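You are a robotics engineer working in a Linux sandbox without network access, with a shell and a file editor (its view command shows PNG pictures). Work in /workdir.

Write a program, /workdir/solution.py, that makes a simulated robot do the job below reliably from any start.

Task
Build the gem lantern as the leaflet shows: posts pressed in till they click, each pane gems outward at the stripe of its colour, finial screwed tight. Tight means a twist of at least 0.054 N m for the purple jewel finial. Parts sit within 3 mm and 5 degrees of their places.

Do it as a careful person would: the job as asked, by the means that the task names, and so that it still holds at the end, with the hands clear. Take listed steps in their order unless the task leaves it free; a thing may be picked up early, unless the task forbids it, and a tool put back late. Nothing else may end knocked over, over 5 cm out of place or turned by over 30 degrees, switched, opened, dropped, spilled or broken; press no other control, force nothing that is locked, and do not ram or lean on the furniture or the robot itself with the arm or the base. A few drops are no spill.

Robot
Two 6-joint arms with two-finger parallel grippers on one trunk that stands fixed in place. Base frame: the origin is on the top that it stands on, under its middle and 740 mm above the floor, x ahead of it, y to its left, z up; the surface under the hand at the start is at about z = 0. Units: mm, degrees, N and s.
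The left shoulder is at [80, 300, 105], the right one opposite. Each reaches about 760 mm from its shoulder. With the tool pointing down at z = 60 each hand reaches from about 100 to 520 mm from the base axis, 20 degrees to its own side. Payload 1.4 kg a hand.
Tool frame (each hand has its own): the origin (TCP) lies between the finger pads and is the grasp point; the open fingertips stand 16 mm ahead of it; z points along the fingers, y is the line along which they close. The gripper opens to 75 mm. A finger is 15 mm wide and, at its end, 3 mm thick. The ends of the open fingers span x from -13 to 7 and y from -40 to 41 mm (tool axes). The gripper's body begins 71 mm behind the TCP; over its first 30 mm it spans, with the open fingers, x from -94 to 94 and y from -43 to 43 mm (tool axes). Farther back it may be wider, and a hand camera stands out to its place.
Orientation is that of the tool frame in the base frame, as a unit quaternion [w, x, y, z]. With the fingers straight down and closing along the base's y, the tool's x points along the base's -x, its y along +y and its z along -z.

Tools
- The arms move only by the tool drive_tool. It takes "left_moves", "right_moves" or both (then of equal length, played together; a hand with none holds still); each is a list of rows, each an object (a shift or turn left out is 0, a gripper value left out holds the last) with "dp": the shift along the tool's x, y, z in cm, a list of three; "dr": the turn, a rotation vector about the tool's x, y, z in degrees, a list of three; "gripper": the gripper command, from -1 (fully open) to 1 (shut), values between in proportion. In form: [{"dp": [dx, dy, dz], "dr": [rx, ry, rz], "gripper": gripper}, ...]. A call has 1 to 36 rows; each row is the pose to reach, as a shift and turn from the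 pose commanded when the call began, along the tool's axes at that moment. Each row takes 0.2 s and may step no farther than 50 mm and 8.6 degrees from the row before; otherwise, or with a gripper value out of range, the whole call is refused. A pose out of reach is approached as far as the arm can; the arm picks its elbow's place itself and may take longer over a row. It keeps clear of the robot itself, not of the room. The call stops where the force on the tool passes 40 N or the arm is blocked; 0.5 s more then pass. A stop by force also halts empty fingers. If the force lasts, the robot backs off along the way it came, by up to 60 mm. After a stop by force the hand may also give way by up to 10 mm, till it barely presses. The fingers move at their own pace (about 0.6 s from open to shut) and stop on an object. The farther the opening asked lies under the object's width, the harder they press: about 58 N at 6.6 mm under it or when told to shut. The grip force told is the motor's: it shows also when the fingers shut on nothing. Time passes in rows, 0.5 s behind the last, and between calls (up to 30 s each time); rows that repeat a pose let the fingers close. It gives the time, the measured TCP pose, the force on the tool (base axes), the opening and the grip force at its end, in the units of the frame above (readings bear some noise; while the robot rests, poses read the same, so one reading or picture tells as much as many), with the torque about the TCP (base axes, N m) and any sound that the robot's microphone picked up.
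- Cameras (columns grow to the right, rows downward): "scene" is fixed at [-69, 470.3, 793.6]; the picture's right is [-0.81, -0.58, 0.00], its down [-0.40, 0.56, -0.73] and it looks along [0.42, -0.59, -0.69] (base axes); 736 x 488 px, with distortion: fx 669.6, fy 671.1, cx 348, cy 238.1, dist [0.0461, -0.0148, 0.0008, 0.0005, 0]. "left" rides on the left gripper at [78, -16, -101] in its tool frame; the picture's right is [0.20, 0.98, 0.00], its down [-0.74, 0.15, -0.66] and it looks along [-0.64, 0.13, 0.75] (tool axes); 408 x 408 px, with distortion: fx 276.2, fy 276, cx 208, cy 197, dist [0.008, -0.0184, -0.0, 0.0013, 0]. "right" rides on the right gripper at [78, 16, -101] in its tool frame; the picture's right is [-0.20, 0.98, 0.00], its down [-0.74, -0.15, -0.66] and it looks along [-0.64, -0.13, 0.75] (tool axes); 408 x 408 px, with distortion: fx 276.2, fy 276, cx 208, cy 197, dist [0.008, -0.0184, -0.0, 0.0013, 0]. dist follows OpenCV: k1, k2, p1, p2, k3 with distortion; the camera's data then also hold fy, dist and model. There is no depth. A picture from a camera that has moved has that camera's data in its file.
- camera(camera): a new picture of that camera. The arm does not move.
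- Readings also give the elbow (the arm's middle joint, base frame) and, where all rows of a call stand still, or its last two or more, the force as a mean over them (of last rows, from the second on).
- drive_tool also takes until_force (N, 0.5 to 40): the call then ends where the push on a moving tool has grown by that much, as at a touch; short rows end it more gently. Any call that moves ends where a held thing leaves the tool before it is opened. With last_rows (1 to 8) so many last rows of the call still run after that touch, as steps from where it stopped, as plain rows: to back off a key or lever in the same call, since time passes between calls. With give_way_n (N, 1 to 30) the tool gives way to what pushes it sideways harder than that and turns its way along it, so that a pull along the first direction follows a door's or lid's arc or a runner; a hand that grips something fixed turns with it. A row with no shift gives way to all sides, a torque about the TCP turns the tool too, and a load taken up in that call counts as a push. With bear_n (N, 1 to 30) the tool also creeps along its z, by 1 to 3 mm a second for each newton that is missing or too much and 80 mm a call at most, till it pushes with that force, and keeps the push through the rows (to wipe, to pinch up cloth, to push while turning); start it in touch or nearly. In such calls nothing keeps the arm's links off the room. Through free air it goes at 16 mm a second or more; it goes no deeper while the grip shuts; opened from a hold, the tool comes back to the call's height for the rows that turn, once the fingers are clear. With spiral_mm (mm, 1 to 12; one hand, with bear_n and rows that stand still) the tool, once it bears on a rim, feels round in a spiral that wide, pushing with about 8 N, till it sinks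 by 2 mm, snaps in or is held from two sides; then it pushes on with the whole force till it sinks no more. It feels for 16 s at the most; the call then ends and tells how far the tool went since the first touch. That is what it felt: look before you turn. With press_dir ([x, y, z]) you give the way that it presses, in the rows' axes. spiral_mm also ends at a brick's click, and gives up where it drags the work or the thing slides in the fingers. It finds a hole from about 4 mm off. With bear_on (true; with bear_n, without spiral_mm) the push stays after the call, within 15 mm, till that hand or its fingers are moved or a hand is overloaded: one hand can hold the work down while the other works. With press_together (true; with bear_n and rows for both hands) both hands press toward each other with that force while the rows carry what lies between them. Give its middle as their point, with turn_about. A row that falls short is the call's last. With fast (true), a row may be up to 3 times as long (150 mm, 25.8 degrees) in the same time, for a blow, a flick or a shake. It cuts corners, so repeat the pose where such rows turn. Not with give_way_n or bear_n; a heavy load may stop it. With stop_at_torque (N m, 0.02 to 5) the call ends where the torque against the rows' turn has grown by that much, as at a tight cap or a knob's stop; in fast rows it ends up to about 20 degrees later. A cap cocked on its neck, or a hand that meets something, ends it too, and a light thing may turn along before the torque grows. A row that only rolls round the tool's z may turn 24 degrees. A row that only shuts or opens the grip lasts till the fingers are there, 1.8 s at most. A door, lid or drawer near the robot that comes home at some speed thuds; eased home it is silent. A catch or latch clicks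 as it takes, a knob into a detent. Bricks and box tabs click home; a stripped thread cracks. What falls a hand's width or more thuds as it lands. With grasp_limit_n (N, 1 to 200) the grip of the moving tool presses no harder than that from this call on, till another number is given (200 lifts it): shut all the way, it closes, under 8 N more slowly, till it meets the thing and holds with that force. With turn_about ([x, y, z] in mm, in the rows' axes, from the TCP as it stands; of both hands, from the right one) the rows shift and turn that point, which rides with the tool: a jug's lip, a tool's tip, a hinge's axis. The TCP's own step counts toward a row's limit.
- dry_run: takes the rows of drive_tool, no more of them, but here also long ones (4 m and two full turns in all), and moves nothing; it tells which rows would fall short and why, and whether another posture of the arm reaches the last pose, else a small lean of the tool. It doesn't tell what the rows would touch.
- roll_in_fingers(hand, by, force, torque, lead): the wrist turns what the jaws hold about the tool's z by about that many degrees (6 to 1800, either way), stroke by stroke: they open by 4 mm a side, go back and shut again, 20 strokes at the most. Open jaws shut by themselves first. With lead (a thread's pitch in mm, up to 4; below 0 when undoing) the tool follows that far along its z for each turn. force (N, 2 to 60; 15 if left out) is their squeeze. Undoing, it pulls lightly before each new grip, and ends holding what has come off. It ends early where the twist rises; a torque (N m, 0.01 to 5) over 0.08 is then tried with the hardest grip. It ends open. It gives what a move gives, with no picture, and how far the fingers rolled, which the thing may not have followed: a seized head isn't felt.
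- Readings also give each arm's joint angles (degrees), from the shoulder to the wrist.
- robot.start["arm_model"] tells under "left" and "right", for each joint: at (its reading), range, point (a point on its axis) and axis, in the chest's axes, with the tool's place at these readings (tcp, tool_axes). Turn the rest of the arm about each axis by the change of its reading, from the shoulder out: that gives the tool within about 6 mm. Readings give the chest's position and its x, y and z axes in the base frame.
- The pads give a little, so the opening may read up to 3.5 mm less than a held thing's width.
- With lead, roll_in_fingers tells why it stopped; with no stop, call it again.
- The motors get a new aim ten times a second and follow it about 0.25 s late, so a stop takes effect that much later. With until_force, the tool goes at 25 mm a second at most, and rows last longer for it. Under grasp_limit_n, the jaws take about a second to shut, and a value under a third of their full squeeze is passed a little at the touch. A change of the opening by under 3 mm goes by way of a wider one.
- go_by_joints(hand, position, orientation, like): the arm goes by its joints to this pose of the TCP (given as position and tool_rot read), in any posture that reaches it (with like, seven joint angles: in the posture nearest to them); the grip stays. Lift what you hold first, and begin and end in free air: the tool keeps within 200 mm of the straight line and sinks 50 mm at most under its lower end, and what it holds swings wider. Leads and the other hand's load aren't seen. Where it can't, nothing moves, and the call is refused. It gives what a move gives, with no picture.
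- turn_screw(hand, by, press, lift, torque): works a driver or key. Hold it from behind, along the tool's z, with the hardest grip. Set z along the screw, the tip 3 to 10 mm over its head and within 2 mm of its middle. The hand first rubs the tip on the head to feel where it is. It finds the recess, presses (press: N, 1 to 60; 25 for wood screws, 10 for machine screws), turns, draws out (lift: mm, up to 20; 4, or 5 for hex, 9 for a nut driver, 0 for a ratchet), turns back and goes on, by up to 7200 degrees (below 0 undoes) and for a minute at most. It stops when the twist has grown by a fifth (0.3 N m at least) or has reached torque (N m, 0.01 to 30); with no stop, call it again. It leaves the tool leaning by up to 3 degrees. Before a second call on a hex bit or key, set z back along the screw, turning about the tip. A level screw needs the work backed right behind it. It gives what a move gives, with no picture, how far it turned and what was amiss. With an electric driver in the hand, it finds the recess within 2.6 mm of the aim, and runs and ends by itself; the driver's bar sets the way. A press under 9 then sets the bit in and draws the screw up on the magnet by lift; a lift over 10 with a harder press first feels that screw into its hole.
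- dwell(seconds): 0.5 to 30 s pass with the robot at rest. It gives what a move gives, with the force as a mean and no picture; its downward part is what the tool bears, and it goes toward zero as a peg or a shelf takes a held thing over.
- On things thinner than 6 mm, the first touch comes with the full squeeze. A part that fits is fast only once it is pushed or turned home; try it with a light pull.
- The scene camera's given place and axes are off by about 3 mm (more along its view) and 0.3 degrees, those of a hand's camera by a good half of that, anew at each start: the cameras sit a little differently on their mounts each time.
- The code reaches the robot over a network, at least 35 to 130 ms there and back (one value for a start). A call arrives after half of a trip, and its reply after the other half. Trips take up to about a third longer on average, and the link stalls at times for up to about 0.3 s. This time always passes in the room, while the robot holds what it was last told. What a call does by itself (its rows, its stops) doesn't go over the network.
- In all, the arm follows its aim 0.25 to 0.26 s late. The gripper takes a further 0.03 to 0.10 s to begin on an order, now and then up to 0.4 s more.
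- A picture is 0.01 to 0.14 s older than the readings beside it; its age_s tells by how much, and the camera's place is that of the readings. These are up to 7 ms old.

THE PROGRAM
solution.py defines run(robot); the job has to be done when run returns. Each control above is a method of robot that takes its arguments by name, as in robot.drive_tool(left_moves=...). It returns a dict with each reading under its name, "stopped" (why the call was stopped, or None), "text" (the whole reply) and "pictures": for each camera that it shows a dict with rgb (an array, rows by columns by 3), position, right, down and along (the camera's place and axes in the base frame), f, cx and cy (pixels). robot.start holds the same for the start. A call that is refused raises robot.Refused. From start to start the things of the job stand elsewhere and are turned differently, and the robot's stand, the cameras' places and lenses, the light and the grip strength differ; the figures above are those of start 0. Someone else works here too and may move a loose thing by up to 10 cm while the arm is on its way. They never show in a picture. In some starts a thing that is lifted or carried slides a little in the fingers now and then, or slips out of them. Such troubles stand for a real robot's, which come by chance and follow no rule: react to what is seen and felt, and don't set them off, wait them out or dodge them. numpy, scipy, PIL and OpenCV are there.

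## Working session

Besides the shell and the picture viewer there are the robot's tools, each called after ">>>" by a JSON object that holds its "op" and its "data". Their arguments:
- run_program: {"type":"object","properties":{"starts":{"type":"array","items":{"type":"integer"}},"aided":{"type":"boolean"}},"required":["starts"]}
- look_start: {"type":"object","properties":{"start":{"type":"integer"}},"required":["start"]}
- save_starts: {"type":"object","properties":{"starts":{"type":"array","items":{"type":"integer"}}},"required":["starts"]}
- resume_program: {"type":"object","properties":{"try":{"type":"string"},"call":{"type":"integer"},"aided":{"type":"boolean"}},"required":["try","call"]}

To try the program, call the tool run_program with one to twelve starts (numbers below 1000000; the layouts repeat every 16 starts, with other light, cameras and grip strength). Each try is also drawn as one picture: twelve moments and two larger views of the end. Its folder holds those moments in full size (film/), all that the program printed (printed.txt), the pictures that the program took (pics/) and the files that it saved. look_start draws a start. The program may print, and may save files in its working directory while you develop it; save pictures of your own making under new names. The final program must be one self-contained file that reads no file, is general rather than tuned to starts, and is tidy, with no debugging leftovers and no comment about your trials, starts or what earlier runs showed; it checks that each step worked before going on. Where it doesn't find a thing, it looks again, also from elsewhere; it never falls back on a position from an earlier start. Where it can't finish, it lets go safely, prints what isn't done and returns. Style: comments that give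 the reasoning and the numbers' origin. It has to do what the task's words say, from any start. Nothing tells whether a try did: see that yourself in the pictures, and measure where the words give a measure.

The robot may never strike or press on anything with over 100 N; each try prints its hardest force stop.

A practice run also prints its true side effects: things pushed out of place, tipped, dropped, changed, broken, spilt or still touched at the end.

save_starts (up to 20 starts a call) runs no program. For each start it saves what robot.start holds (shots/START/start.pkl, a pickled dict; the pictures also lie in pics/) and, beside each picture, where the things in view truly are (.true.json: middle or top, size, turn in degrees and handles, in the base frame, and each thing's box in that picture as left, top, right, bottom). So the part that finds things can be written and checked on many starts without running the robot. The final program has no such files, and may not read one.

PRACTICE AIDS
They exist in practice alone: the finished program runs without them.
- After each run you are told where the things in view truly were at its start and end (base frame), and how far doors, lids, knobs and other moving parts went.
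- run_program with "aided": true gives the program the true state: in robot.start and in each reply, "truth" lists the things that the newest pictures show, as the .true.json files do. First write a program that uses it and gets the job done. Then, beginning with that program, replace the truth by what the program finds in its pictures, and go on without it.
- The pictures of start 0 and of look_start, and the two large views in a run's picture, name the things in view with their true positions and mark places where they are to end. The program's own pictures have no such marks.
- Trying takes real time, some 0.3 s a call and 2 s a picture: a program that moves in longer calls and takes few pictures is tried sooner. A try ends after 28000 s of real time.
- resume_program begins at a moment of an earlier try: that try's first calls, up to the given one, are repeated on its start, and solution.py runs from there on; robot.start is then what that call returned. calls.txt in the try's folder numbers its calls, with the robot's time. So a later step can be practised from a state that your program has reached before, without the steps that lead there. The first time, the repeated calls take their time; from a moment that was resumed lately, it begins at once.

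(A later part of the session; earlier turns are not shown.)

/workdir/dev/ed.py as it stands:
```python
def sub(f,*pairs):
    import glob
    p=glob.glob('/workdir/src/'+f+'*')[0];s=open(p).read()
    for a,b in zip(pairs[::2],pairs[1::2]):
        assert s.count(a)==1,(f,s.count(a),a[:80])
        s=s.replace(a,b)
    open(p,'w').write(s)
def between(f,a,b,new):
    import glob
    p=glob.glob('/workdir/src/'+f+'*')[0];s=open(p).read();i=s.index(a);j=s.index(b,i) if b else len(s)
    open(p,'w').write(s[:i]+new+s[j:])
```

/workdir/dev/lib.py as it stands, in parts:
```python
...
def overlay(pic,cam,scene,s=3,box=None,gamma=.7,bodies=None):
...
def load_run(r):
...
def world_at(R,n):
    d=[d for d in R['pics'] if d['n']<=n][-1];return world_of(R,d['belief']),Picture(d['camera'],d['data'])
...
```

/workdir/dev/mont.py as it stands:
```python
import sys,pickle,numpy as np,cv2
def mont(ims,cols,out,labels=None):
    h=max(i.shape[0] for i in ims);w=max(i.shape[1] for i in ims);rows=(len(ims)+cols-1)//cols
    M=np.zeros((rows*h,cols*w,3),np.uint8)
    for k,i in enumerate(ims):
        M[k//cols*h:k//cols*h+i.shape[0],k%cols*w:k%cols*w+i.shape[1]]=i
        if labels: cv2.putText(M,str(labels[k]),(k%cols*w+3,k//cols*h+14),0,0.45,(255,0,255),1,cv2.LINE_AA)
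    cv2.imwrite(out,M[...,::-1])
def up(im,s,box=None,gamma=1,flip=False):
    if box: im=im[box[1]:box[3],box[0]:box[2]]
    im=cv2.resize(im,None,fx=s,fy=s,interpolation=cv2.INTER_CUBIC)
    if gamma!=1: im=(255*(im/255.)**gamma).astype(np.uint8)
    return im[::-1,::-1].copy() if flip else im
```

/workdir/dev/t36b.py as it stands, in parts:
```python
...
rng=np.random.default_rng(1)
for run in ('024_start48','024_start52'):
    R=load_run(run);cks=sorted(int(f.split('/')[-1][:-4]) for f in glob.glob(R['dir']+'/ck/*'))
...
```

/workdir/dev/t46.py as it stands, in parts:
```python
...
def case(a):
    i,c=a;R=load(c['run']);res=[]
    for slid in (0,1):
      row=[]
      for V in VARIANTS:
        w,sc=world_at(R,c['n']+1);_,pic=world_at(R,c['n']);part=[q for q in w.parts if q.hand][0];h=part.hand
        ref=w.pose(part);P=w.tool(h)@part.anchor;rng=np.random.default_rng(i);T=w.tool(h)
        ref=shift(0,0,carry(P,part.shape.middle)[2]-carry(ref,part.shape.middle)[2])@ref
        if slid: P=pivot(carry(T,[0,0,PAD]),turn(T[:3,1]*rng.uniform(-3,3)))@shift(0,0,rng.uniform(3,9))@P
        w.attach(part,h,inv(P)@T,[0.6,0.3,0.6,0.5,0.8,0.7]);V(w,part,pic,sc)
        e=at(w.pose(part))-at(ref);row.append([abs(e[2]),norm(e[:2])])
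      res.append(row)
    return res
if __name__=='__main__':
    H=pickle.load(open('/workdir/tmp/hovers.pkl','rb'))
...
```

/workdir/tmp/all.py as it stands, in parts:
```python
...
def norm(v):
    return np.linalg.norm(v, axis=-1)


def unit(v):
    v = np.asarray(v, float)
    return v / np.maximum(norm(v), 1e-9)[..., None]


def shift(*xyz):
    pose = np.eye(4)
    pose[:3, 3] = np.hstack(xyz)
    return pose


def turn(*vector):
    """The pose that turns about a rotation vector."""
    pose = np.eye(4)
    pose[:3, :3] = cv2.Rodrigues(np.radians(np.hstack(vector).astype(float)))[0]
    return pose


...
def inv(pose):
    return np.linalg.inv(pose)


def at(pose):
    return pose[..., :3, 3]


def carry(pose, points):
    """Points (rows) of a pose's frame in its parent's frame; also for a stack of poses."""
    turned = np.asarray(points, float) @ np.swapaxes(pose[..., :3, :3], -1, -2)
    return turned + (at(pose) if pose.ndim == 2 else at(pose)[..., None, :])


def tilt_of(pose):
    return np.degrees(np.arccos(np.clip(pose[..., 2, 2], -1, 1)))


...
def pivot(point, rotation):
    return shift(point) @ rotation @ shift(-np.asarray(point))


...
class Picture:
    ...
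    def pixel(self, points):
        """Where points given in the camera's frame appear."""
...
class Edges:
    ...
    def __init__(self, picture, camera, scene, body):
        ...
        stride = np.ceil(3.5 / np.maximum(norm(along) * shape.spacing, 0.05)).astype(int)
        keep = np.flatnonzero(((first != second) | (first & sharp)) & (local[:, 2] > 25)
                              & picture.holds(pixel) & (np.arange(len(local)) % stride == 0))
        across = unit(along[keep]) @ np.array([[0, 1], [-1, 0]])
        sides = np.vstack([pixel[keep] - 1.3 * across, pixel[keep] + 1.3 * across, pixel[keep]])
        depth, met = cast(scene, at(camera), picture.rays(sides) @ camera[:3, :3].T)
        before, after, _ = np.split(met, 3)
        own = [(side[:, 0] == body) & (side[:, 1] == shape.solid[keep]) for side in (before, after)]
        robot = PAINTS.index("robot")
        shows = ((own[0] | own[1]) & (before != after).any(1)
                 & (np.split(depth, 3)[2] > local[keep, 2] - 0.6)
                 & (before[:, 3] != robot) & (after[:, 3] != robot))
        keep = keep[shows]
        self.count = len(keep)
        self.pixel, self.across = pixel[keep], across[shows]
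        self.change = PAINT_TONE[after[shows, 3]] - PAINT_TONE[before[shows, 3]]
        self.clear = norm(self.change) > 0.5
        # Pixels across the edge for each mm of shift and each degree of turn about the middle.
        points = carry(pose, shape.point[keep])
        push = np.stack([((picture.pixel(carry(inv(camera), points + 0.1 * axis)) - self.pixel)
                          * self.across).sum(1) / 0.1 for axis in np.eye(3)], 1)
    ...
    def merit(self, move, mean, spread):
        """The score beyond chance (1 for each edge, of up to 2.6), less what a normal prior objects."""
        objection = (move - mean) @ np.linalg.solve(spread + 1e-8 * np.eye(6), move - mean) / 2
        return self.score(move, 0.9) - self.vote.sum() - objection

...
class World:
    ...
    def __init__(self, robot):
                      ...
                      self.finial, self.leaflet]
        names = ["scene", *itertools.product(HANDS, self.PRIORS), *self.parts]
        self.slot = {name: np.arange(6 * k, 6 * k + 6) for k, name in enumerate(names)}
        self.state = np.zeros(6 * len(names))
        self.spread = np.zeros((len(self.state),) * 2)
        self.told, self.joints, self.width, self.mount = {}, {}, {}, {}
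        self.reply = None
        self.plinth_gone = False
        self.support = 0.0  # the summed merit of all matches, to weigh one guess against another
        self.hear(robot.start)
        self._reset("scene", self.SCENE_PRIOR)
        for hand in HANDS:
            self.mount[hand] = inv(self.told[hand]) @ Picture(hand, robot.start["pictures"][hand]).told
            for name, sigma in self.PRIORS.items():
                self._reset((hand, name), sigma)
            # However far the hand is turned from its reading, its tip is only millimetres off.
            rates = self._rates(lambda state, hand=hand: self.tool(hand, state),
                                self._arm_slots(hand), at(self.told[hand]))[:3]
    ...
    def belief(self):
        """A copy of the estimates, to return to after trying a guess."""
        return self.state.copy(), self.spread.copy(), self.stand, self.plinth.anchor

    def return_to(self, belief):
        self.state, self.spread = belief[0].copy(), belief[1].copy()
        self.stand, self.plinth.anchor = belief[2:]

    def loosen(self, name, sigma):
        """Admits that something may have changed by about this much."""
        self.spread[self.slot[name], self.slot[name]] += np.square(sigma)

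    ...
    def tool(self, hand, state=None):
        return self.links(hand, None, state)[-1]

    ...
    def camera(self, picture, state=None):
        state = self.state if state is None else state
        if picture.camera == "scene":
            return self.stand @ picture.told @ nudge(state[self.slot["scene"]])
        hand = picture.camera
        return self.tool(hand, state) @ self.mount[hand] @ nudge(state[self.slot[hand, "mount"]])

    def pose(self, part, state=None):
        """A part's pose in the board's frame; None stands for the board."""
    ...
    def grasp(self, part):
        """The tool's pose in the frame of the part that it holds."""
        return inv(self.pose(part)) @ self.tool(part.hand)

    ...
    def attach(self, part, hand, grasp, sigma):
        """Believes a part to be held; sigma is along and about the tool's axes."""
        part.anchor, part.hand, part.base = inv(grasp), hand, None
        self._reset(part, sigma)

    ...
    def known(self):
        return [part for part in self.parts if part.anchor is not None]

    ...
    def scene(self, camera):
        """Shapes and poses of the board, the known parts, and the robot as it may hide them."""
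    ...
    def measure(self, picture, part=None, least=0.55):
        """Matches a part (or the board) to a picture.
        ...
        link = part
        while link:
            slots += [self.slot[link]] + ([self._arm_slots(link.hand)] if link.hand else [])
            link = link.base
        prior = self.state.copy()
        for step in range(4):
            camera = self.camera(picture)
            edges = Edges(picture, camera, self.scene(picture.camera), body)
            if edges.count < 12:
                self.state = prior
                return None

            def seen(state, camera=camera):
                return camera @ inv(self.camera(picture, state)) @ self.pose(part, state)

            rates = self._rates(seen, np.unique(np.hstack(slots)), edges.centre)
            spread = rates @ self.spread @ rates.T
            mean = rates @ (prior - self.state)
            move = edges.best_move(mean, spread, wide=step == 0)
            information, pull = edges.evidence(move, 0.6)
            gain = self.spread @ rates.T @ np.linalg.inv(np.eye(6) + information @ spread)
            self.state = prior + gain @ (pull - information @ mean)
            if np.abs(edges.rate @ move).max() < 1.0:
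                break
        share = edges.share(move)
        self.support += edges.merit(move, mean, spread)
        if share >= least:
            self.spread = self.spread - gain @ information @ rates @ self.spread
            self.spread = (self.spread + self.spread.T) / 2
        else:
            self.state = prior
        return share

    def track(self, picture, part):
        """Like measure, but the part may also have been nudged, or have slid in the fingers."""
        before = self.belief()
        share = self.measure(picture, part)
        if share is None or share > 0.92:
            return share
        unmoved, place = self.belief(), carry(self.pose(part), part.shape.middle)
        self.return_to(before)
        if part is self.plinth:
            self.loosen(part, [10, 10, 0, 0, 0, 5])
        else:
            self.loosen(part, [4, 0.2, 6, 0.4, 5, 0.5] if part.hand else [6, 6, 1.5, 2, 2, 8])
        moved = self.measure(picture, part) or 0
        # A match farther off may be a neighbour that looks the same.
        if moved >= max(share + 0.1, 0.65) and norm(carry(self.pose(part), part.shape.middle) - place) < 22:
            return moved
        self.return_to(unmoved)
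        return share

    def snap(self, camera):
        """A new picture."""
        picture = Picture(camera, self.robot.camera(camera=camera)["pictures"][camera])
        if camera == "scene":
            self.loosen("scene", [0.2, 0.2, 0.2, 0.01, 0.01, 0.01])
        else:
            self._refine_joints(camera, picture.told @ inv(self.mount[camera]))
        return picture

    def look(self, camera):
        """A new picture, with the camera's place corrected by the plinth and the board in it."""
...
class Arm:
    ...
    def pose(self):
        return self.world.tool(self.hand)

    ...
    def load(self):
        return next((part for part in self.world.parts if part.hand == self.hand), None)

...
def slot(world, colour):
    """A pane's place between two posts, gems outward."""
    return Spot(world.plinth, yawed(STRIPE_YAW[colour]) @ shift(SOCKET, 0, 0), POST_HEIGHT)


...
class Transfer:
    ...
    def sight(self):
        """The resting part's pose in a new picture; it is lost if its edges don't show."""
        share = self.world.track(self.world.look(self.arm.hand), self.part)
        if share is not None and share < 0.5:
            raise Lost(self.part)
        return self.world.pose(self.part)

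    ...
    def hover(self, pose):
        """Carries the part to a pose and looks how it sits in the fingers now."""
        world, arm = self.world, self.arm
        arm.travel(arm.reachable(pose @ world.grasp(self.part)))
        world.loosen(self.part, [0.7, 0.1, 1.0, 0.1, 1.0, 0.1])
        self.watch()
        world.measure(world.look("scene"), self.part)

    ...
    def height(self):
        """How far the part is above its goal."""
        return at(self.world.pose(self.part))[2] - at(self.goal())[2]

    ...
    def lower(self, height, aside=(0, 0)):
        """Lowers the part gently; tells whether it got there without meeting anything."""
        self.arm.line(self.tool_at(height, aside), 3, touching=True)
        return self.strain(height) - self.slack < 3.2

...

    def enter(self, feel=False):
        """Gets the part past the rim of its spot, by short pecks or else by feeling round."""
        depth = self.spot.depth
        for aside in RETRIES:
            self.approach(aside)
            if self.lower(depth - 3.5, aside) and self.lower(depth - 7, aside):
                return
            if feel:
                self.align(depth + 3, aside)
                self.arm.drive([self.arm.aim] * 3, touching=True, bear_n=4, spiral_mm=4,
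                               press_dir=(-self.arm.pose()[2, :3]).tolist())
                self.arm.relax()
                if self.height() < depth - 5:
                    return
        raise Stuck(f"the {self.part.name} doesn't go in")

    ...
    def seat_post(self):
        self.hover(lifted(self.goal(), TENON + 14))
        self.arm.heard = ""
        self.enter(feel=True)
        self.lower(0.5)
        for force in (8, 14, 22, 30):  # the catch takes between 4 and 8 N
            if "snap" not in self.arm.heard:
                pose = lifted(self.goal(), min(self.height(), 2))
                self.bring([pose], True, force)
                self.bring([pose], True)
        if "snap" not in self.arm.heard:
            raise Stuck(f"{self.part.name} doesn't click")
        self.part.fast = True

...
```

View /workdir/tmp/a.png

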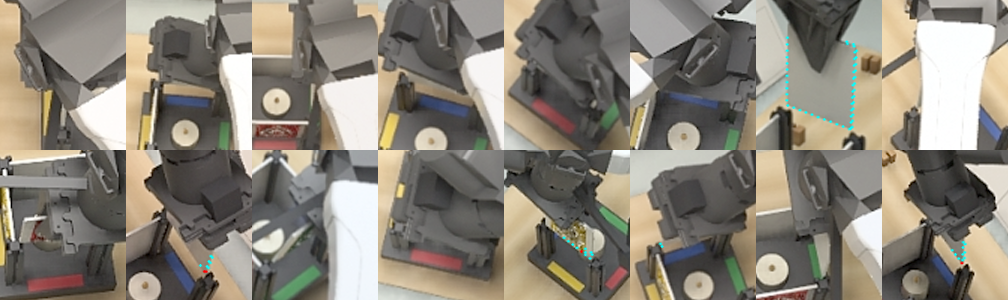

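```bash
cd /workdir/dev && cat > t49.py <<'E'
from lib import *
ims=[]
for r,n in (('024_start61',295),('024_start52',186),('024_start59',271),('027_start102',230)):
    R=load_run(r);w,pic=world_at(R,n);part=[q for q in w.parts if q.hand][0];cam=w.camera(pic);b=1+w.known().index(part)
    u=pic.pixel(carry(inv(cam),carry(w.pose(part),part.shape.corners)));print(u[:8].round().tolist(),tilt_of(w.grasp(part)).round(),at(w.grasp(part)).round())
    a=overlay(pic,cam,w.scene(pic.camera),1.5,[124,0,294,408],bodies=[b]);ims.append(a)
cv2.imwrite('/workdir/tmp/a.png',np.hstack(ims)[...,::-1])
E
python t49.py
```

```text
[[191.0, 16.0], [203.0, 202.0], [217.0, 126.0], [231.0, 261.0], [185.0, 18.0], [194.0, 204.0], [213.0, 127.0], [226.0, 261.0]] 158.0 [ 0. -3. 72.]
[[205.0, 129.0], [192.0, 262.0], [234.0, 18.0], [227.0, 193.0], [209.0, 130.0], [197.0, 262.0], [240.0, 19.0], [236.0, 194.0]] 160.0 [ 0.  3. 72.]
[[223.0, 54.0], [236.0, 139.0], [196.0, 165.0], [190.0, 278.0], [218.0, 53.0], [227.0, 138.0], [192.0, 164.0], [184.0, 277.0]] 180.0 [ 0. -1. 71.]
[[203.0, 90.0], [221.0, 230.0], [167.0, -20.0], [191.0, 206.0], [207.0, 89.0], [226.0, 230.0], [174.0, -22.0], [200.0, 205.0]] 145.0 [ 0.  4. 80.]
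```

View /workdir/tmp/a.png

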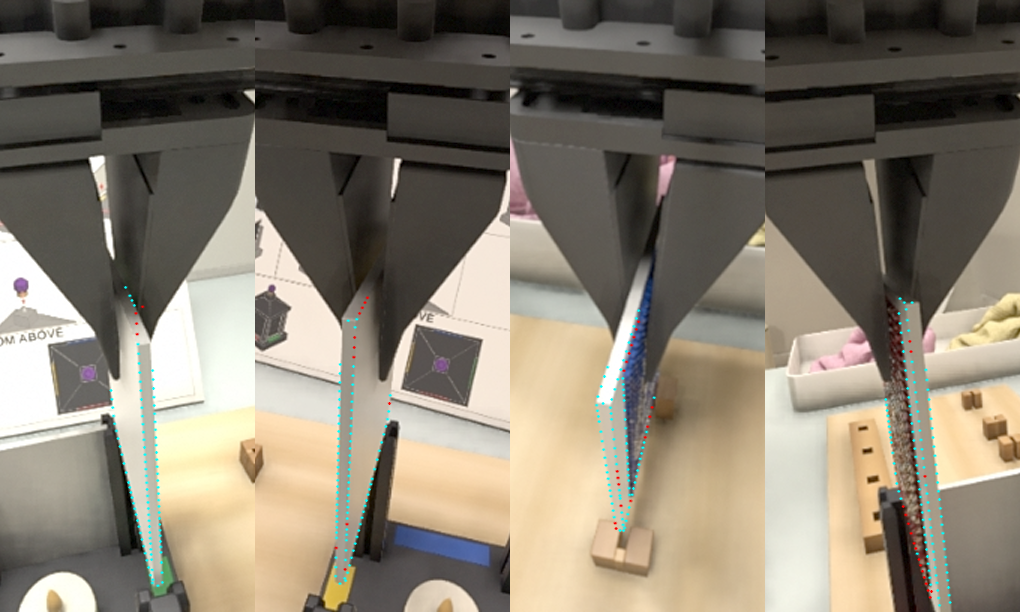

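```bash
cd /workdir/dev && python - <<'E'
from ed import *
sub('30','''        robot = PAINTS.index("robot")
        shows = ((own[0] | own[1]) & (before != after).any(1)
                 & (np.split(depth, 3)[2] > local[keep, 2] - 0.6)
                 & (before[:, 3] != robot) & (after[:, 3] != robot))
''','''        behind = depth.reshape(3, -1) - local[keep, 2]
        masked = (met[:, 3].reshape(3, -1) == PAINTS.index("robot")) & (behind < 5)
        shows = (own[0] | own[1]) & (before != after).any(1) & (behind[2] > -0.6) & ~masked.any(0)
''')
E
OMP_NUM_THREADS=1 OPENBLAS_NUM_THREADS=1 python t47.py 80 post pane
```

```text
post hand at0 [39. 49. 57.] med [-16.  -9.  -4.   0.  -2. -12. -17.] p90 [ -9.  -5.  -1.   0.   1.  -6. -11.]
post scene at0 [ 0.  0. 19.] med [0. 0. 0. 0. 0. 0. 0.] p90 [0. 0. 0. 0. 0. 0. 0.]
  sum med [-17. -10.  -4.   0.  -2. -12. -18.] p90 [-11.  -6.  -1.   0.   1.  -6. -11.] max [-5. -2.  1.  0.  6. -3. -6.]
  weak []
pane hand at0 [29. 37. 50.] med [-15. -11.  -4.   0.  -2.  -8. -14.] p90 [-10.  -6.  -1.   0.   2.   0.  -4.]
pane scene at0 [ 0.  0. 12.] med [0. 0. 0. 0. 0. 0. 0.] p90 [0. 0. 0. 0. 0. 0. 0.]
  sum med [-17. -13.  -5.   0.  -2.  -9. -16.] p90 [-10.  -7.  -1.   0.   2.   0.  -5.] max [-6. -1.  0.  0.  5.  4.  1.]
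  weak [('_start48', 262), ('_start49', 268), ('_start50', 180), ('_start51', 250), ('_start58', 267), ('_start59', 271), ('_start59', 328), ('_start76', 227), ('start103', 217), ('start104', 272), ('start105', 210), ('start105', 265)]
```

```bash
cd /workdir/dev && python - <<'E'
from ed import *
sub('40','self.support += edges.merit(move, mean, spread)','self.support += 30 * edges.merit(move, mean, spread) / edges.vote.sum()')
E
OMP_NUM_THREADS=1 OPENBLAS_NUM_THREADS=1 python t47.py 80 post pane | grep -v "scene"; cat > t49.py <<'E'
from lib import *
ims=[]
for r,n in eval(sys.argv[1]):
  for o in (0,6):
    R=load_run(r);w,pic=world_at(R,n);part=[q for q in w.parts if q.hand][0];h=part.hand;b=1+w.known().index(part)
    P=w.tool(h)@part.anchor;w.attach(part,h,inv(shift(0,0,o)@P)@w.tool(h),[0.9,0.3,1.1,0.5,2,0.7]);w.support=0;w.measure(pic,part);cam=w.camera(pic);print(round(w.support),w.state[w.slot[part]])
    u=pic.pixel(carry(inv(cam),carry(w.pose(part),part.shape.corners)));m=u[:8].mean(0)
    ims.append(cv2.resize(overlay(pic,cam,w.scene(pic.camera),2,[m[0]-30,0,m[0]+30,280],bodies=[b]),(120,560)))
cv2.imwrite('/workdir/tmp/a.png',np.hstack(ims)[...,::-1])
E
python t49.py "(('024_start48',262),('024_start50',180),('024_start59',271),('027_start105',210))"
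```

```text
post hand at0 [30. 33. 35.] med [-12.  -6.  -3.   0.  -1.  -8. -11.] p90 [-6. -4. -1.  0.  0. -5. -8.]
  sum med [-13.  -7.  -3.   0.  -1.  -8. -11.] p90 [-8. -4. -1.  0.  0. -5. -8.] max [ 9.  4.  2.  0.  2.  0. -4.]
  weak [('start104', 139)]
pane hand at0 [25. 31. 38.] med [-13. -10.  -3.   0.  -1.  -6. -12.] p90 [-9. -6. -1.  0.  1.  0. -3.]
  sum med [-14. -11.  -3.   0.  -1.  -7. -14.] p90 [-9. -6. -1.  0.  2. -1. -4.] max [-1. -1.  0.  0.  7.  5.  2.]
  weak [('_start48', 205), ('_start50', 180), ('_start58', 267), ('_start59', 271), ('_start59', 328), ('_start64', 223), ('_start76', 227), ('start103', 217), ('start104', 272), ('start105', 210), ('start110', 186), ('start111', 210)]
40 [-0.69  0.4  -0.07  0.03  0.01  0.21]
38 [ 1.48  0.1   1.9   0.36 -1.29  0.  ]
29 [-1.03 -0.19 -1.69 -0.16 -0.69 -0.27]
31 [ 1.35  0.17  1.27  0.01 -1.51 -0.35]
25 [-0.5   0.26 -1.24 -0.   -0.36  0.42]
25 [ 0.58 -0.03  0.79 -0.23 -0.92  0.31]
32 [-0.87 -0.03 -1.08 -0.11 -0.58  0.66]
33 [ 0.38 -0.29  1.2  -0.36 -1.29  0.59]
```

View /workdir/tmp/a.png

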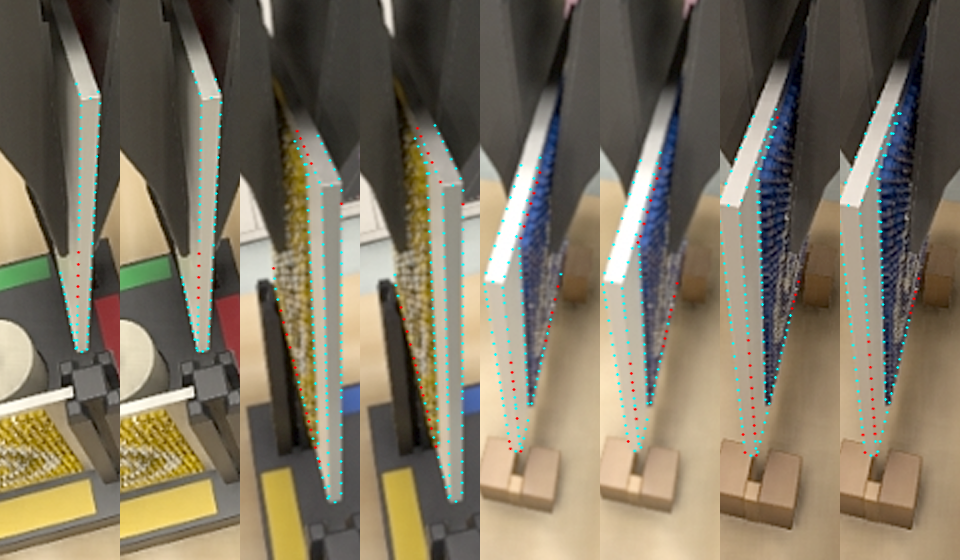

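```bash
cd /workdir/dev && cat > variants.py <<'E'
def mk(pen,rot,name,ref=False):
  def hyp(w,part,pic,sc):
    w.loosen(part,[0.2,0.1,0.2,0.1,0.3,0.1]);b=w.belief();d=-np.r_[w.tool(part.hand)[2,:3]*[1,0,1],0,0,0];o=[];s=w.slot[part]
    for slide in (0,3,6,9):
        w.return_to(b);w.state[s]+=slide*d;w.support=-pen*(slide>0)
        if slide: w.loosen(part,[0,0,0,0,rot,0]);w.spread[np.ix_(s,s)]+=1.5*np.outer(d,d)
        w.measure(pic,part);o.append((w.support,w.belief()))
    w.return_to(max(o,key=lambda x:x[0])[1]);w.measure(sc,part)
  hyp.__name__=name;hyp.ref=ref;return hyp
VARIANTS=[mk(1,1.5,'p1'),mk(1,1.5,'p1ref',True)]
E
python - <<'E'
s=open('t46.py').read()
s=s.replace('''        if slid: P=pivot(carry(T,[0,0,PAD]),turn(T[:3,1]*rng.uniform(-3,3)))@shift(0,0,rng.uniform(3,9))@P
        w.attach(part,h,inv(P)@T,[0.6,0.3,0.6,0.5,0.8,0.7]);V(w,part,pic,sc)
''','''        w.attach(part,h,inv(P)@T,[0.6,0.3,0.6,0.5,0.8,0.7])
        if V.ref: w.measure(pic,part)
        if slid: part.anchor=inv(T)@pivot(carry(T,[0,0,PAD]),turn(T[:3,1]*rng.uniform(-3,3)))@shift(0,0,rng.uniform(3,9))@P
        V(w,part,pic,sc)
''').replace('Pool(4)','Pool(2)')
open('t46.py','w').write(s)
E
OMP_NUM_THREADS=1 OPENBLAS_NUM_THREADS=1 python t46.py 80 post pane roof candle finial
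```

```text
post 91 p1 | still z [0.5 1.  1.7] side [0.1 0.2 0.7] | slid z [0.6 1.6 6.3] side [0.1 0.5 2.9]
post 91 p1ref | still z [0.5 1.  1.8] side [0.1 0.2 0.6] | slid z [0.6 1.1 2. ] side [0.1 0.2 3.4]
pane 105 p1 | still z [0.5 1.3 2.5] side [0.1 0.4 2.3] | slid z [0.9 2.5 5.2] side [0.2 0.6 2.6]
pane 105 p1ref | still z [0.5 1.3 1.9] side [0.1 0.2 2.3] | slid z [0.8 2.1 3.8] side [0.2 1.1 3.9]
roof 23 p1 | still z [0.2 0.9 1.9] side [0.1 0.2 0.3] | slid z [0.2 1.  2. ] side [0.1 0.2 0.3]
roof 23 p1ref | still z [0.2 1.  1.9] side [0.1 0.2 0.2] | slid z [0.2 1.  2. ] side [0.1 0.2 0.2]
candle 23 p1 | still z [0.5 0.9 1.6] side [0.  0.1 2. ] | slid z [0.4 1.  1.8] side [0.  0.1 2. ]
candle 23 p1ref | still z [0.5 0.9 1.7] side [0.  0.1 2. ] | slid z [0.4 1.  1.8] side [0.1 0.1 2. ]
finial 42 p1 | still z [0.4 0.8 1.2] side [0.2 0.4 0.7] | slid z [0.5 0.9 1.3] side [0.1 0.5 1. ]
finial 42 p1ref | still z [0.5 0.9 1.3] side [0.1 0.3 0.6] | slid z [0.5 0.8 1.3] side [0.2 0.3 0.8]
```

```bash
cd /workdir/dev && cat > t50.py <<'E'
from lib import *
H=pickle.load(open('/workdir/tmp/hovers.pkl','rb'))
for c in H:
    same=np.median([x['off'] for x in H if x['run']==c['run']],0);o=c['off']-same
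    if norm(o)>2.8:
        R=load_run(c['run']);w,_=world_at(R,c['n']);part=[q for q in w.parts if q.hand][0];T=w.tool(part.hand)
        print(c['run'][-8:],c['name'],'tool',(o@T[:3,:3]).round(1),'gravity',(-T[2,:3]).round(2))
E
python t50.py
```

```text
_start32 post 1 tool [0.3 0.1 4.9] gravity [-0.63 -0.01  0.77]
_start32 post 3 tool [ 0.1 -0.2  5. ] gravity [-0.18 -0.01  0.98]
_start48 post 1 tool [ 0.5 -0.3  2.9] gravity [ 0.17 -0.    0.98]
_start48 post 3 tool [ 1.2 -0.   3.5] gravity [-0.16 -0.01  0.99]
_start48 post 4 tool [ 1.1 -0.2  3. ] gravity [-0.25  0.    0.97]
_start48 yellow pane tool [ 1.3 -0.1  3.6] gravity [ 0.25 -0.    0.97]
_start50 blue pane tool [ 2.4 -1.2 -1.5] gravity [ 0.01 -0.    1.  ]
_start51 finial tool [ 1.9 -0.   3.4] gravity [ 0.77 -0.01  0.63]
_start51 finial tool [2.  0.4 2.9] gravity [ 0.78 -0.02  0.63]
_start54 candle tool [ 3.1  0.2 -1.7] gravity [-0.17  0.    0.99]
_start61 green pane tool [ 2.5 -0.   5. ] gravity [ 0.34 -0.    0.94]
_start64 green pane tool [ 1.8 -0.3  3.4] gravity [0.35 0.01 0.94]
_start68 yellow pane tool [-2.8 -0.4  0.8] gravity [ 0.34 -0.    0.94]
_start69 blue pane tool [ 2.1 -1.4  5. ] gravity [ 0.42 -0.1   0.9 ]
start100 roof tool [3.3 0.  8. ] gravity [0.42 0.   0.91]
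start109 yellow pane tool [-2.8  0.2  0.3] gravity [ 0.42 -0.1   0.9 ]
start111 finial tool [0.4 0.1 6. ] gravity [ 0.34 -0.01  0.94]
start111 finial tool [0.7 0.1 5.8] gravity [ 0.28 -0.    0.96]
_start99 post 3 tool [0.8 0.2 7.6] gravity [ 0.43 -0.    0.91]
```

```bash
cd /workdir/dev && python - <<'E'
from ed import *
sub('40','''        self.support += 30 * edges.merit(move, mean, spread) / edges.vote.sum()
''','''        self.fitness = edges.merit(move, mean, spread) / edges.vote.sum()
''','''        self.support = 0.0  # the summed merit of all matches, to weigh one guess against another
''','''        self.fitness = 0.0  # of the last match: about 1 for a good one, 0 by chance
''','''            if edges.count < 12:
                self.state = prior
''','''            if edges.count < 12:
                self.state, self.fitness = prior, 0.0
''','''"""Like measure, but the part may also have been nudged, or have slid in the fingers."""''','''"""Like measure, for a resting part that may have been nudged."""''',
'''        if part is self.plinth:
            self.loosen(part, [10, 10, 0, 0, 0, 5])
        else:
            self.loosen(part, [4, 0.2, 6, 0.4, 5, 0.5] if part.hand else [6, 6, 1.5, 2, 2, 8])
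''','''        self.loosen(part, [10, 10, 0, 0, 0, 5] if part is self.plinth else [6, 6, 1.5, 2, 2, 8])
''','''    def snap(self, camera):''','''    def track_load(self, picture, part):
        """Like measure, for a held part that may have slid in the fingers.

        Its long edges fit anywhere along a slide, so each length is tried by itself. One picture
        hardly tells a slide from a sideways shift; downward and outward is by far the likelier.
        """
        way = unit((UP - self.tool(part.hand)[2, :3]) * [1, 0, 1])
        guesses = [(0, [0.2, 0.1, 0.2, 0.1, 0.3, 0.1], 0), (0, [4, 0.2, 6, 0.4, 5, 0.5], 0.25)]
        guesses += [(slide, [slide / 8, 0.1, 1.2, 0.1, 1.5, 0.1], 0.04) for slide in (-3, 3, 6, 9, 12)]
        before, outcomes = self.belief(), []
        for slide, sigma, handicap in guesses:
            self.return_to(before)
            self.state[self.slot[part][:3]] += slide * way
            self.loosen(part, sigma)
            self.measure(picture, part)
            outcomes.append((self.fitness - handicap, self.belief()))
        self.return_to(max(outcomes, key=lambda outcome: outcome[0])[1])

    def snap(self, camera):''')
sub('85','''        world.loosen(self.part, [0.7, 0.1, 1.0, 0.1, 1.0, 0.1])
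''','','self.world.track(self.world.look(self.arm.hand), self.part)\n        if self.spot.base','self.world.track_load(self.world.look(self.arm.hand), self.part)\n        if self.spot.base',
'''            if self.lower(depth - 3.5, aside) and self.lower(depth - 7, aside):
''','''            if (self.lower(depth - 3.5, aside) and self.lower(depth - 7, aside)) or self.clicked():
''','''                if self.height() < depth - 5:
''','''                if self.height() < depth - 5 or self.clicked():
''','''    def enter(self, feel''','''    def clicked(self):
        """Whether a post's catch was heard to snap in, and not to pop out again."""
        return self.part.kind == "post" and self.arm.heard.rfind("snap") > self.arm.heard.rfind("pop")

    def enter(self, feel''','''            if "snap" not in self.arm.heard:
                pose''','''            if not self.clicked():
                pose''','''        if "snap" not in self.arm.heard:
''','''        if not self.clicked():
''')
E
cat > variants.py <<'E'
def once(w,part,pic,sc): w.track_load(pic,part);w.measure(sc,part)
def thrice(w,part,pic,sc): once(w,part,pic,sc);w.track_load(pic,part);w.track_load(pic,part)
once.ref=thrice.ref=False
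VARIANTS=[once,thrice]
E
OMP_NUM_THREADS=1 OPENBLAS_NUM_THREADS=1 python t46.py 40 post pane finial; grep -h "heard" ../runs/02[3-7]*/out.txt | sed -E 's/^[0-9]+ [LR] ([a-z_]+)[^ ]* .*heard: (.*)/\1 \2/' | cut -c1-50| sort | uniq -c | sort -rn
```

```text
post 46 once | still z [0.5 1.  2.7] side [0.1 0.2 0.7] | slid z [0.6 1.3 3.5] side [0.2 0.3 2.5]
post 46 thrice | still z [0.5 1.1 2.7] side [0.1 0.3 0.6] | slid z [0.7 1.4 4. ] side [0.2 0.4 2.8]
pane 53 once | still z [0.5 2.1 4.1] side [0.1 0.4 0.6] | slid z [1.  3.  6.2] side [0.3 0.9 1.9]
pane 53 thrice | still z [0.6 2.2 3.8] side [0.2 0.4 1.2] | slid z [1.1 2.8 5.8] side [0.3 0.7 1.8]
finial 42 once | still z [0.4 0.9 1.2] side [0.2 0.5 0.7] | slid z [0.4 1.  1.2] side [0.3 0.7 4.2]
finial 42 thrice | still z [0.6 1.  1.3] side [0.1 0.3 0.3] | slid z [0.5 1.1 1.3] side [0.1 0.4 4.8]
    111 seat_post snap
     16 seat_post snap stopped in row 3 (left hand): it sa
     11 seat_post pop
      4 seat_post snap stopped in row 3 (right hand): it s
      3 seat_post snap stops so far: 2, the hardest at 47 
      3 hover thud
      2 seat_finial thud
      1 seat_post thud stopped in row 13 (left hand): the 
      1 seat_pane snap
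      1 seat_finial thud stops so far: 2, the hardest at 4
      1 seat_finial thud stopped in row 11 (right hand): t
      1 put_back pop
      1 land snap
      1 hover thud stopped in row 11 (right hand): the hel
```

```bash
cd /workdir; wc -l src/*.py; ls; ls runs 2>/dev/null | tail -15; cat src/75_scout.py
```

```text
    13 src/00_head.py
   140 src/10_geom.py
   168 src/20_shapes.py
   184 src/30_vision.py
   299 src/40_world.py
   116 src/50_room.py
   223 src/60_arm.py
   202 src/70_find.py
   255 src/75_scout.py
   169 src/80_plan.py
   320 src/85_handle.py
   140 src/90_screw.py
   102 src/95_run.py
  2331 total
dev
frozen
pics
runs
shots
solution.py
src
start0
tmp
026_start86
026_start87
026_start93
027_start100
027_start102
027_start103
027_start104
027_start105
027_start106
027_start107
027_start108
027_start109
027_start110
027_start111
027_start99
DOUBTFUL, CLEAR = 7, 14  # merits: fits to grain, shadows or the leaflet's drawings reach about 8


class Scout:
    """Looks: gets its bearings, finds the parts and measures them from close by."""

    def __init__(self, world, arms):
        self.world, self.arms = world, arms

    def viewpoint(self, hand, points, distance, swing, ignore=None):
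        """The cost and the joint angles of a hand's best view of some points.

        The tool points at the first from about this distance, `swing` degrees round from the
        arm's side.
        """
        world = self.world
        toward = points[0] - at(world.links(hand)[0])
        yaws, pitches, extra = grid(np.arange(-90, 91, 15), np.arange(-30, 61, 10), (0, 40, 90, 150))
        poses = hold(points[0], np.degrees(np.arctan2(toward[1], toward[0])) + yaws, pitches)
        at(poses)[:] -= (distance + extra)[:, None] * poses[:, :3, 2]
        joints = world.joints_for(hand, poses)
        cost = np.abs(yaws - swing) / 30 + np.abs(pitches) / 25 + extra / 30
        # Parts that are not found yet stand up to 75 mm high.
        usable = np.flatnonzero((joint_room(joints) > 4) & (at(poses)[:, 2] > 100))
        if len(usable):
            gaps = Obstacles(world, hand, other_parked=True).hand_gaps(joints[usable], FULL_OPEN)
            usable = usable[gaps.min(1) > min(distance / 4, 39)]
        if not len(usable):
            return np.inf, None
        others = [(part.shape, world.pose(part)) for part in world.known() if part is not ignore]
        for point in points:
            cost[usable] += 3 * (cast(others, point, at(poses[usable] @ world.mount[hand]) - point)[0] < 1)
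        best = usable[cost[usable].argmin()]
        return cost[best], joints[best]

    def look_at(self, points, distance, swing=0, ignore=None, hands=HANDS):
        """A picture by the hand that gets the best view, or None if neither gets one."""
        options = {hand: self.viewpoint(hand, points, distance, swing, ignore) for hand in hands}
        ways = {hand: norm(points[0] - at(self.world.tool(hand))) for hand in hands}
        hand = min(hands, key=lambda hand: options[hand][0] + ways[hand] / 400)
        if options[hand][1] is None:
            return None
        self.arms[OTHER[hand]].park()
        self.arms[hand].travel(options[hand][1], FULL_OPEN)
        return self.world.look(hand)

    def close_ups(self, part, pose):
        """Pictures from two or three sides of a place where a part may be."""
        points = [carry(pose, part.shape.middle), carry(pose, [0, 0, 3])]
        for swing in (-45, 45, 0):
            picture = self.look_at(points, 90, swing, part)
            if picture:
                yield picture

    def sweep(self):
        """Pictures of the whole table, with the raised arms swung to ever other sides."""
        for heading in (ASIDE, 35, -75):
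            for arm in self.arms.values():
                arm.park(heading)
            yield self.world.snap("scene")

    def survey(self, near):
        """Pictures by the hands of one stretch of the table after another."""
        xs, ys = grid((-170, 0, 170), range(-450, 401, 170))
        for point in sorted(np.c_[xs, ys, np.full(len(xs), 25.0)], key=lambda point: norm(point - near)):
            picture = self.look_at([point], 200)
            if picture:
                yield picture

    def get_bearings(self):
        """Finds the board and what stands on it, and learns the errors of both arms there."""
        world = self.world
        found = self.find_board(Picture("scene", world.robot.start["pictures"]["scene"]))
        for hand, arm in self.arms.items():
            start = world.joints[hand]
            arm.follow(joint_path([start, raised(start, 20), TUCKED])[0], FULL_OPEN)
        if not found and not any(map(self.find_board, self.sweep())):
            raise Stuck("the plinth is nowhere to be seen on its board")
        self.check_plinth()
        world.plinth.built = True
        self.find_leaflet()
        views = [view for hand in HANDS for view in self.calibrate(hand)]
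        hues = unit([sum(face_hue(view, pose) for view in views) for pose in HOLDERS])
        self.fill_holders(max(itertools.permutations(STRIPE_YAW), key=lambda colours: np.sum(
            hues * unit([PAINT_TONE[PAINTS.index(colour + " gems"), 1:] for colour in colours]))))

    def find_board(self, picture):
        """Tells whether a picture shows the plinth on its board, and sets the frame by them."""
        world = self.world
        for part in world.known():
            world.forget(part)
        rough = plinth_in(picture, world.camera(picture))
        if rough is None:
            return False
        home, before = shift(0, 0, PLINTH_TOP), world.belief()
        world.stand = home @ inv(rough) @ world.stand
        world.put(world.plinth, home, [12, 12, 0, 0, 0, 3])
        world.measure(picture, world.plinth)
        world.stand = home @ inv(world.pose(world.plinth)) @ world.stand
        world.put(world.plinth, home, [0.3, 0.3, 0, 0, 0, 0.1])
        # Posts and panes are expected in the board's rack and holders; each is looked at before it
        # is taken.
        for post, y in zip(world.posts, RACK_Y):
            world.put(post, shift(RACK_X, y, RACK_TOP), [0.7, 0.7, 0.1, 0.3, 0.3, 1.5])
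        self.fill_holders(STRIPE_YAW)
        if all((world.measure(picture, part) or 0) > 0.65 for part in (world.plinth, None)):
            return True
        world.return_to(before)
        return False

    def calibrate(self, hand):
        """Views of the plinth from several sides, and of the panes, teach the world an arm's errors.

        If the plinth was moved meanwhile, they have taught it wrong ones.
        """
        world = self.world
        panes = np.array([HOLDER_X, SIDE[hand] * 250, 60])
        for _ in range(3):
            before, middle, views = world.belief(), at(world.pose(world.plinth)), []
            for point, distance, swing in ((middle, 220, 0), (middle, 150, 50), (middle, 130, -50),
                                           (panes, 170, 0)):
                picture = self.look_at([point], distance, swing, world.plinth, [hand])
                views += [world.view(picture)] if picture else []
            self.arms[hand].park()
            views.append(world.view(world.look("scene")))
            if not world.plinth_gone and norm(at(world.pose(world.plinth)) - middle) < 3:
                return views
            world.return_to(before)
            self.check_plinth()
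        raise Stuck(f"the {hand} hand's pictures don't agree with the scene's")

    def fill_holders(self, colours):
        for colour, pose in zip(colours, HOLDERS):
            self.world.put(self.world.panes[colour], pose, [1, 1, 0.1, 0.1, 1.5, 0.7])

    def find_leaflet(self):
        """The leaflet stands somewhere behind the board, within reach of the wrists."""
        best = Fit(0, 0, shift(BOARD_X[1] + 20, 0, 0), None)
        for picture in self.sweep():
            view = self.world.view(picture)
            best = ranked([best, *(fit(view, LEAFLET, shift(x, y, 0), spread_of(15, 20, 0, 0, 0, 5))
                                   for x, y in zip(*grid((200, 255), range(-150, 151, 50))))])[0]
            if best.share > 0.65:
                break
        self.world.put(self.world.leaflet, best.pose, np.zeros(6))

    def check_plinth(self):
        """Makes sure where the plinth is; whatever stands on it goes along. Returns the picture."""
        world = self.world
        picture = world.look("scene")
        if not world.plinth_gone:
            return picture
        last = world.pose(world.plinth)
        for picture in self.sweep():
            before, tries = world.belief(), []
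            for x, y, yaw in zip(*grid(range(-100, 101, 25), range(-100, 101, 25), (0, -25, 25))):
                if np.hypot(x, y) < 115:
                    world.put(world.plinth, shift(x, y, 0) @ last @ yawed(yaw), [10, 10, 1, 1, 1, 10])
                    tries.append((world.measure(picture, world.plinth) or 0, world.pose(world.plinth)))
                    world.return_to(before)
            share, pose = max(tries, key=lambda one: one[0])
            if share > 0.75:
                world.put(world.plinth, pose, [1.5, 1.5, 1, 1, 1, 1])
                return world.look("scene")
        raise Stuck("the plinth is nowhere to be seen")

    def check_loose_parts(self, needed):
        """Makes sure where the parts are that lie about: somebody may have moved one."""
        world = self.world
        picture = self.check_plinth()
        loose = [part for part in (world.roof, world.candle, world.finial)
                 if not part.built and not part.base]
        for part in loose:
            if part in world.known():
                share = world.track(picture, part)
                if share is not None and share < 0.4:
                    part.hint = spot_of(world, part)
                    world.forget(part)
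        for part in dict.fromkeys([*loose, needed]):
            if part not in world.known():
                self.find(part)
                part.hint = None

    def sightings_in(self, picture, part):
        """Fits that may be a part, the best first."""
        view = self.world.view(picture)
        fits = [fits_at(view, part, patch)[0] for patch in patches_in(view, part, self.world.stand[0, 3])]
        return ranked(one for one in fits if one.merit > DOUBTFUL and one.share > 0.62)

    def sightings(self, part, near):
        """Clear sightings in the scene's pictures, then doubtful ones, then those of the hands."""
        doubtful = []
        for picture in self.sweep():
            fits = self.sightings_in(picture, part)
            doubtful += fits
            yield from (one for one in fits if one.merit > CLEAR)
        yield from ranked(doubtful)
        for picture in self.survey(near):
            yield from self.sightings_in(picture, part)

    def find(self, part):
        """Searches for a part, at its hint first. Each place is examined twice at the most."""
        near = np.zeros(3)
        if part.hint:
            pose = self.world.pose(part.hint.base) @ part.hint.pose
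            if self.confirm(part, pose, part.hint.base):
                return
            near = at(pose)
        tried = []
        for sighting in self.sightings(part, near):
            place = carry(sighting.pose, part.shape.bulk)
            if sum(norm(place - old) < 25 for old in tried) < 1 + (sighting.merit > CLEAR):
                tried.append(place)
                if self.examine(part, sighting.pose):
                    return
        raise Stuck(f"the {part.name} is nowhere to be seen")

    def confirm(self, part, pose, base):
        """Tells whether a part is at about a pose after all, and believes so if it is."""
        world = self.world
        world.put(part, pose, [2, 2, 2, 2, 2, 5], base)
        shares = []
        for picture in self.close_ups(part, pose):
            shares += filter(None, [world.track(picture, part)])
            if len(shares) == 2 or min(shares, default=1) < 0.45:
                break
        if shares and np.mean(shares) > 0.66:
            return True
        world.forget(part)
        return False

    def examine(self, part, rough):
        """Works out from close by whether a part is there and how it lies; believes so if it is.

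        A fit counts once another view bears it out. That one may show only half of the edges, as
        glossy faces take on the colour of what they mirror.
        """
        world = self.world
        place, fits = carry(rough, part.shape.bulk), []
        for picture in self.close_ups(part, rough):
            view = world.view(picture)
            pairs = [(old, refit(view, part.shape, old)) for old in fits[:12]]
            if pairs:
                old, new = max(pairs, key=lambda pair: pair[0].merit + pair[1].merit)
                if old.merit + new.merit > 2 * CLEAR and all(
                        one.merit > DOUBTFUL and one.share > 0.5 for one in (old, new)):
                    world.put(part, new.pose, [1.5, 1.5, 1, 2, 2, 4])
                    return True
            patches = [patch for patch in patches_in(view, part, world.stand[0, 3])
                       if 8 < norm((patch - place)[:2]) < 40]
            for patch in (place, *patches[:1]):
                fits = ranked(fits + fits_at(view, part, patch))
        return False
```

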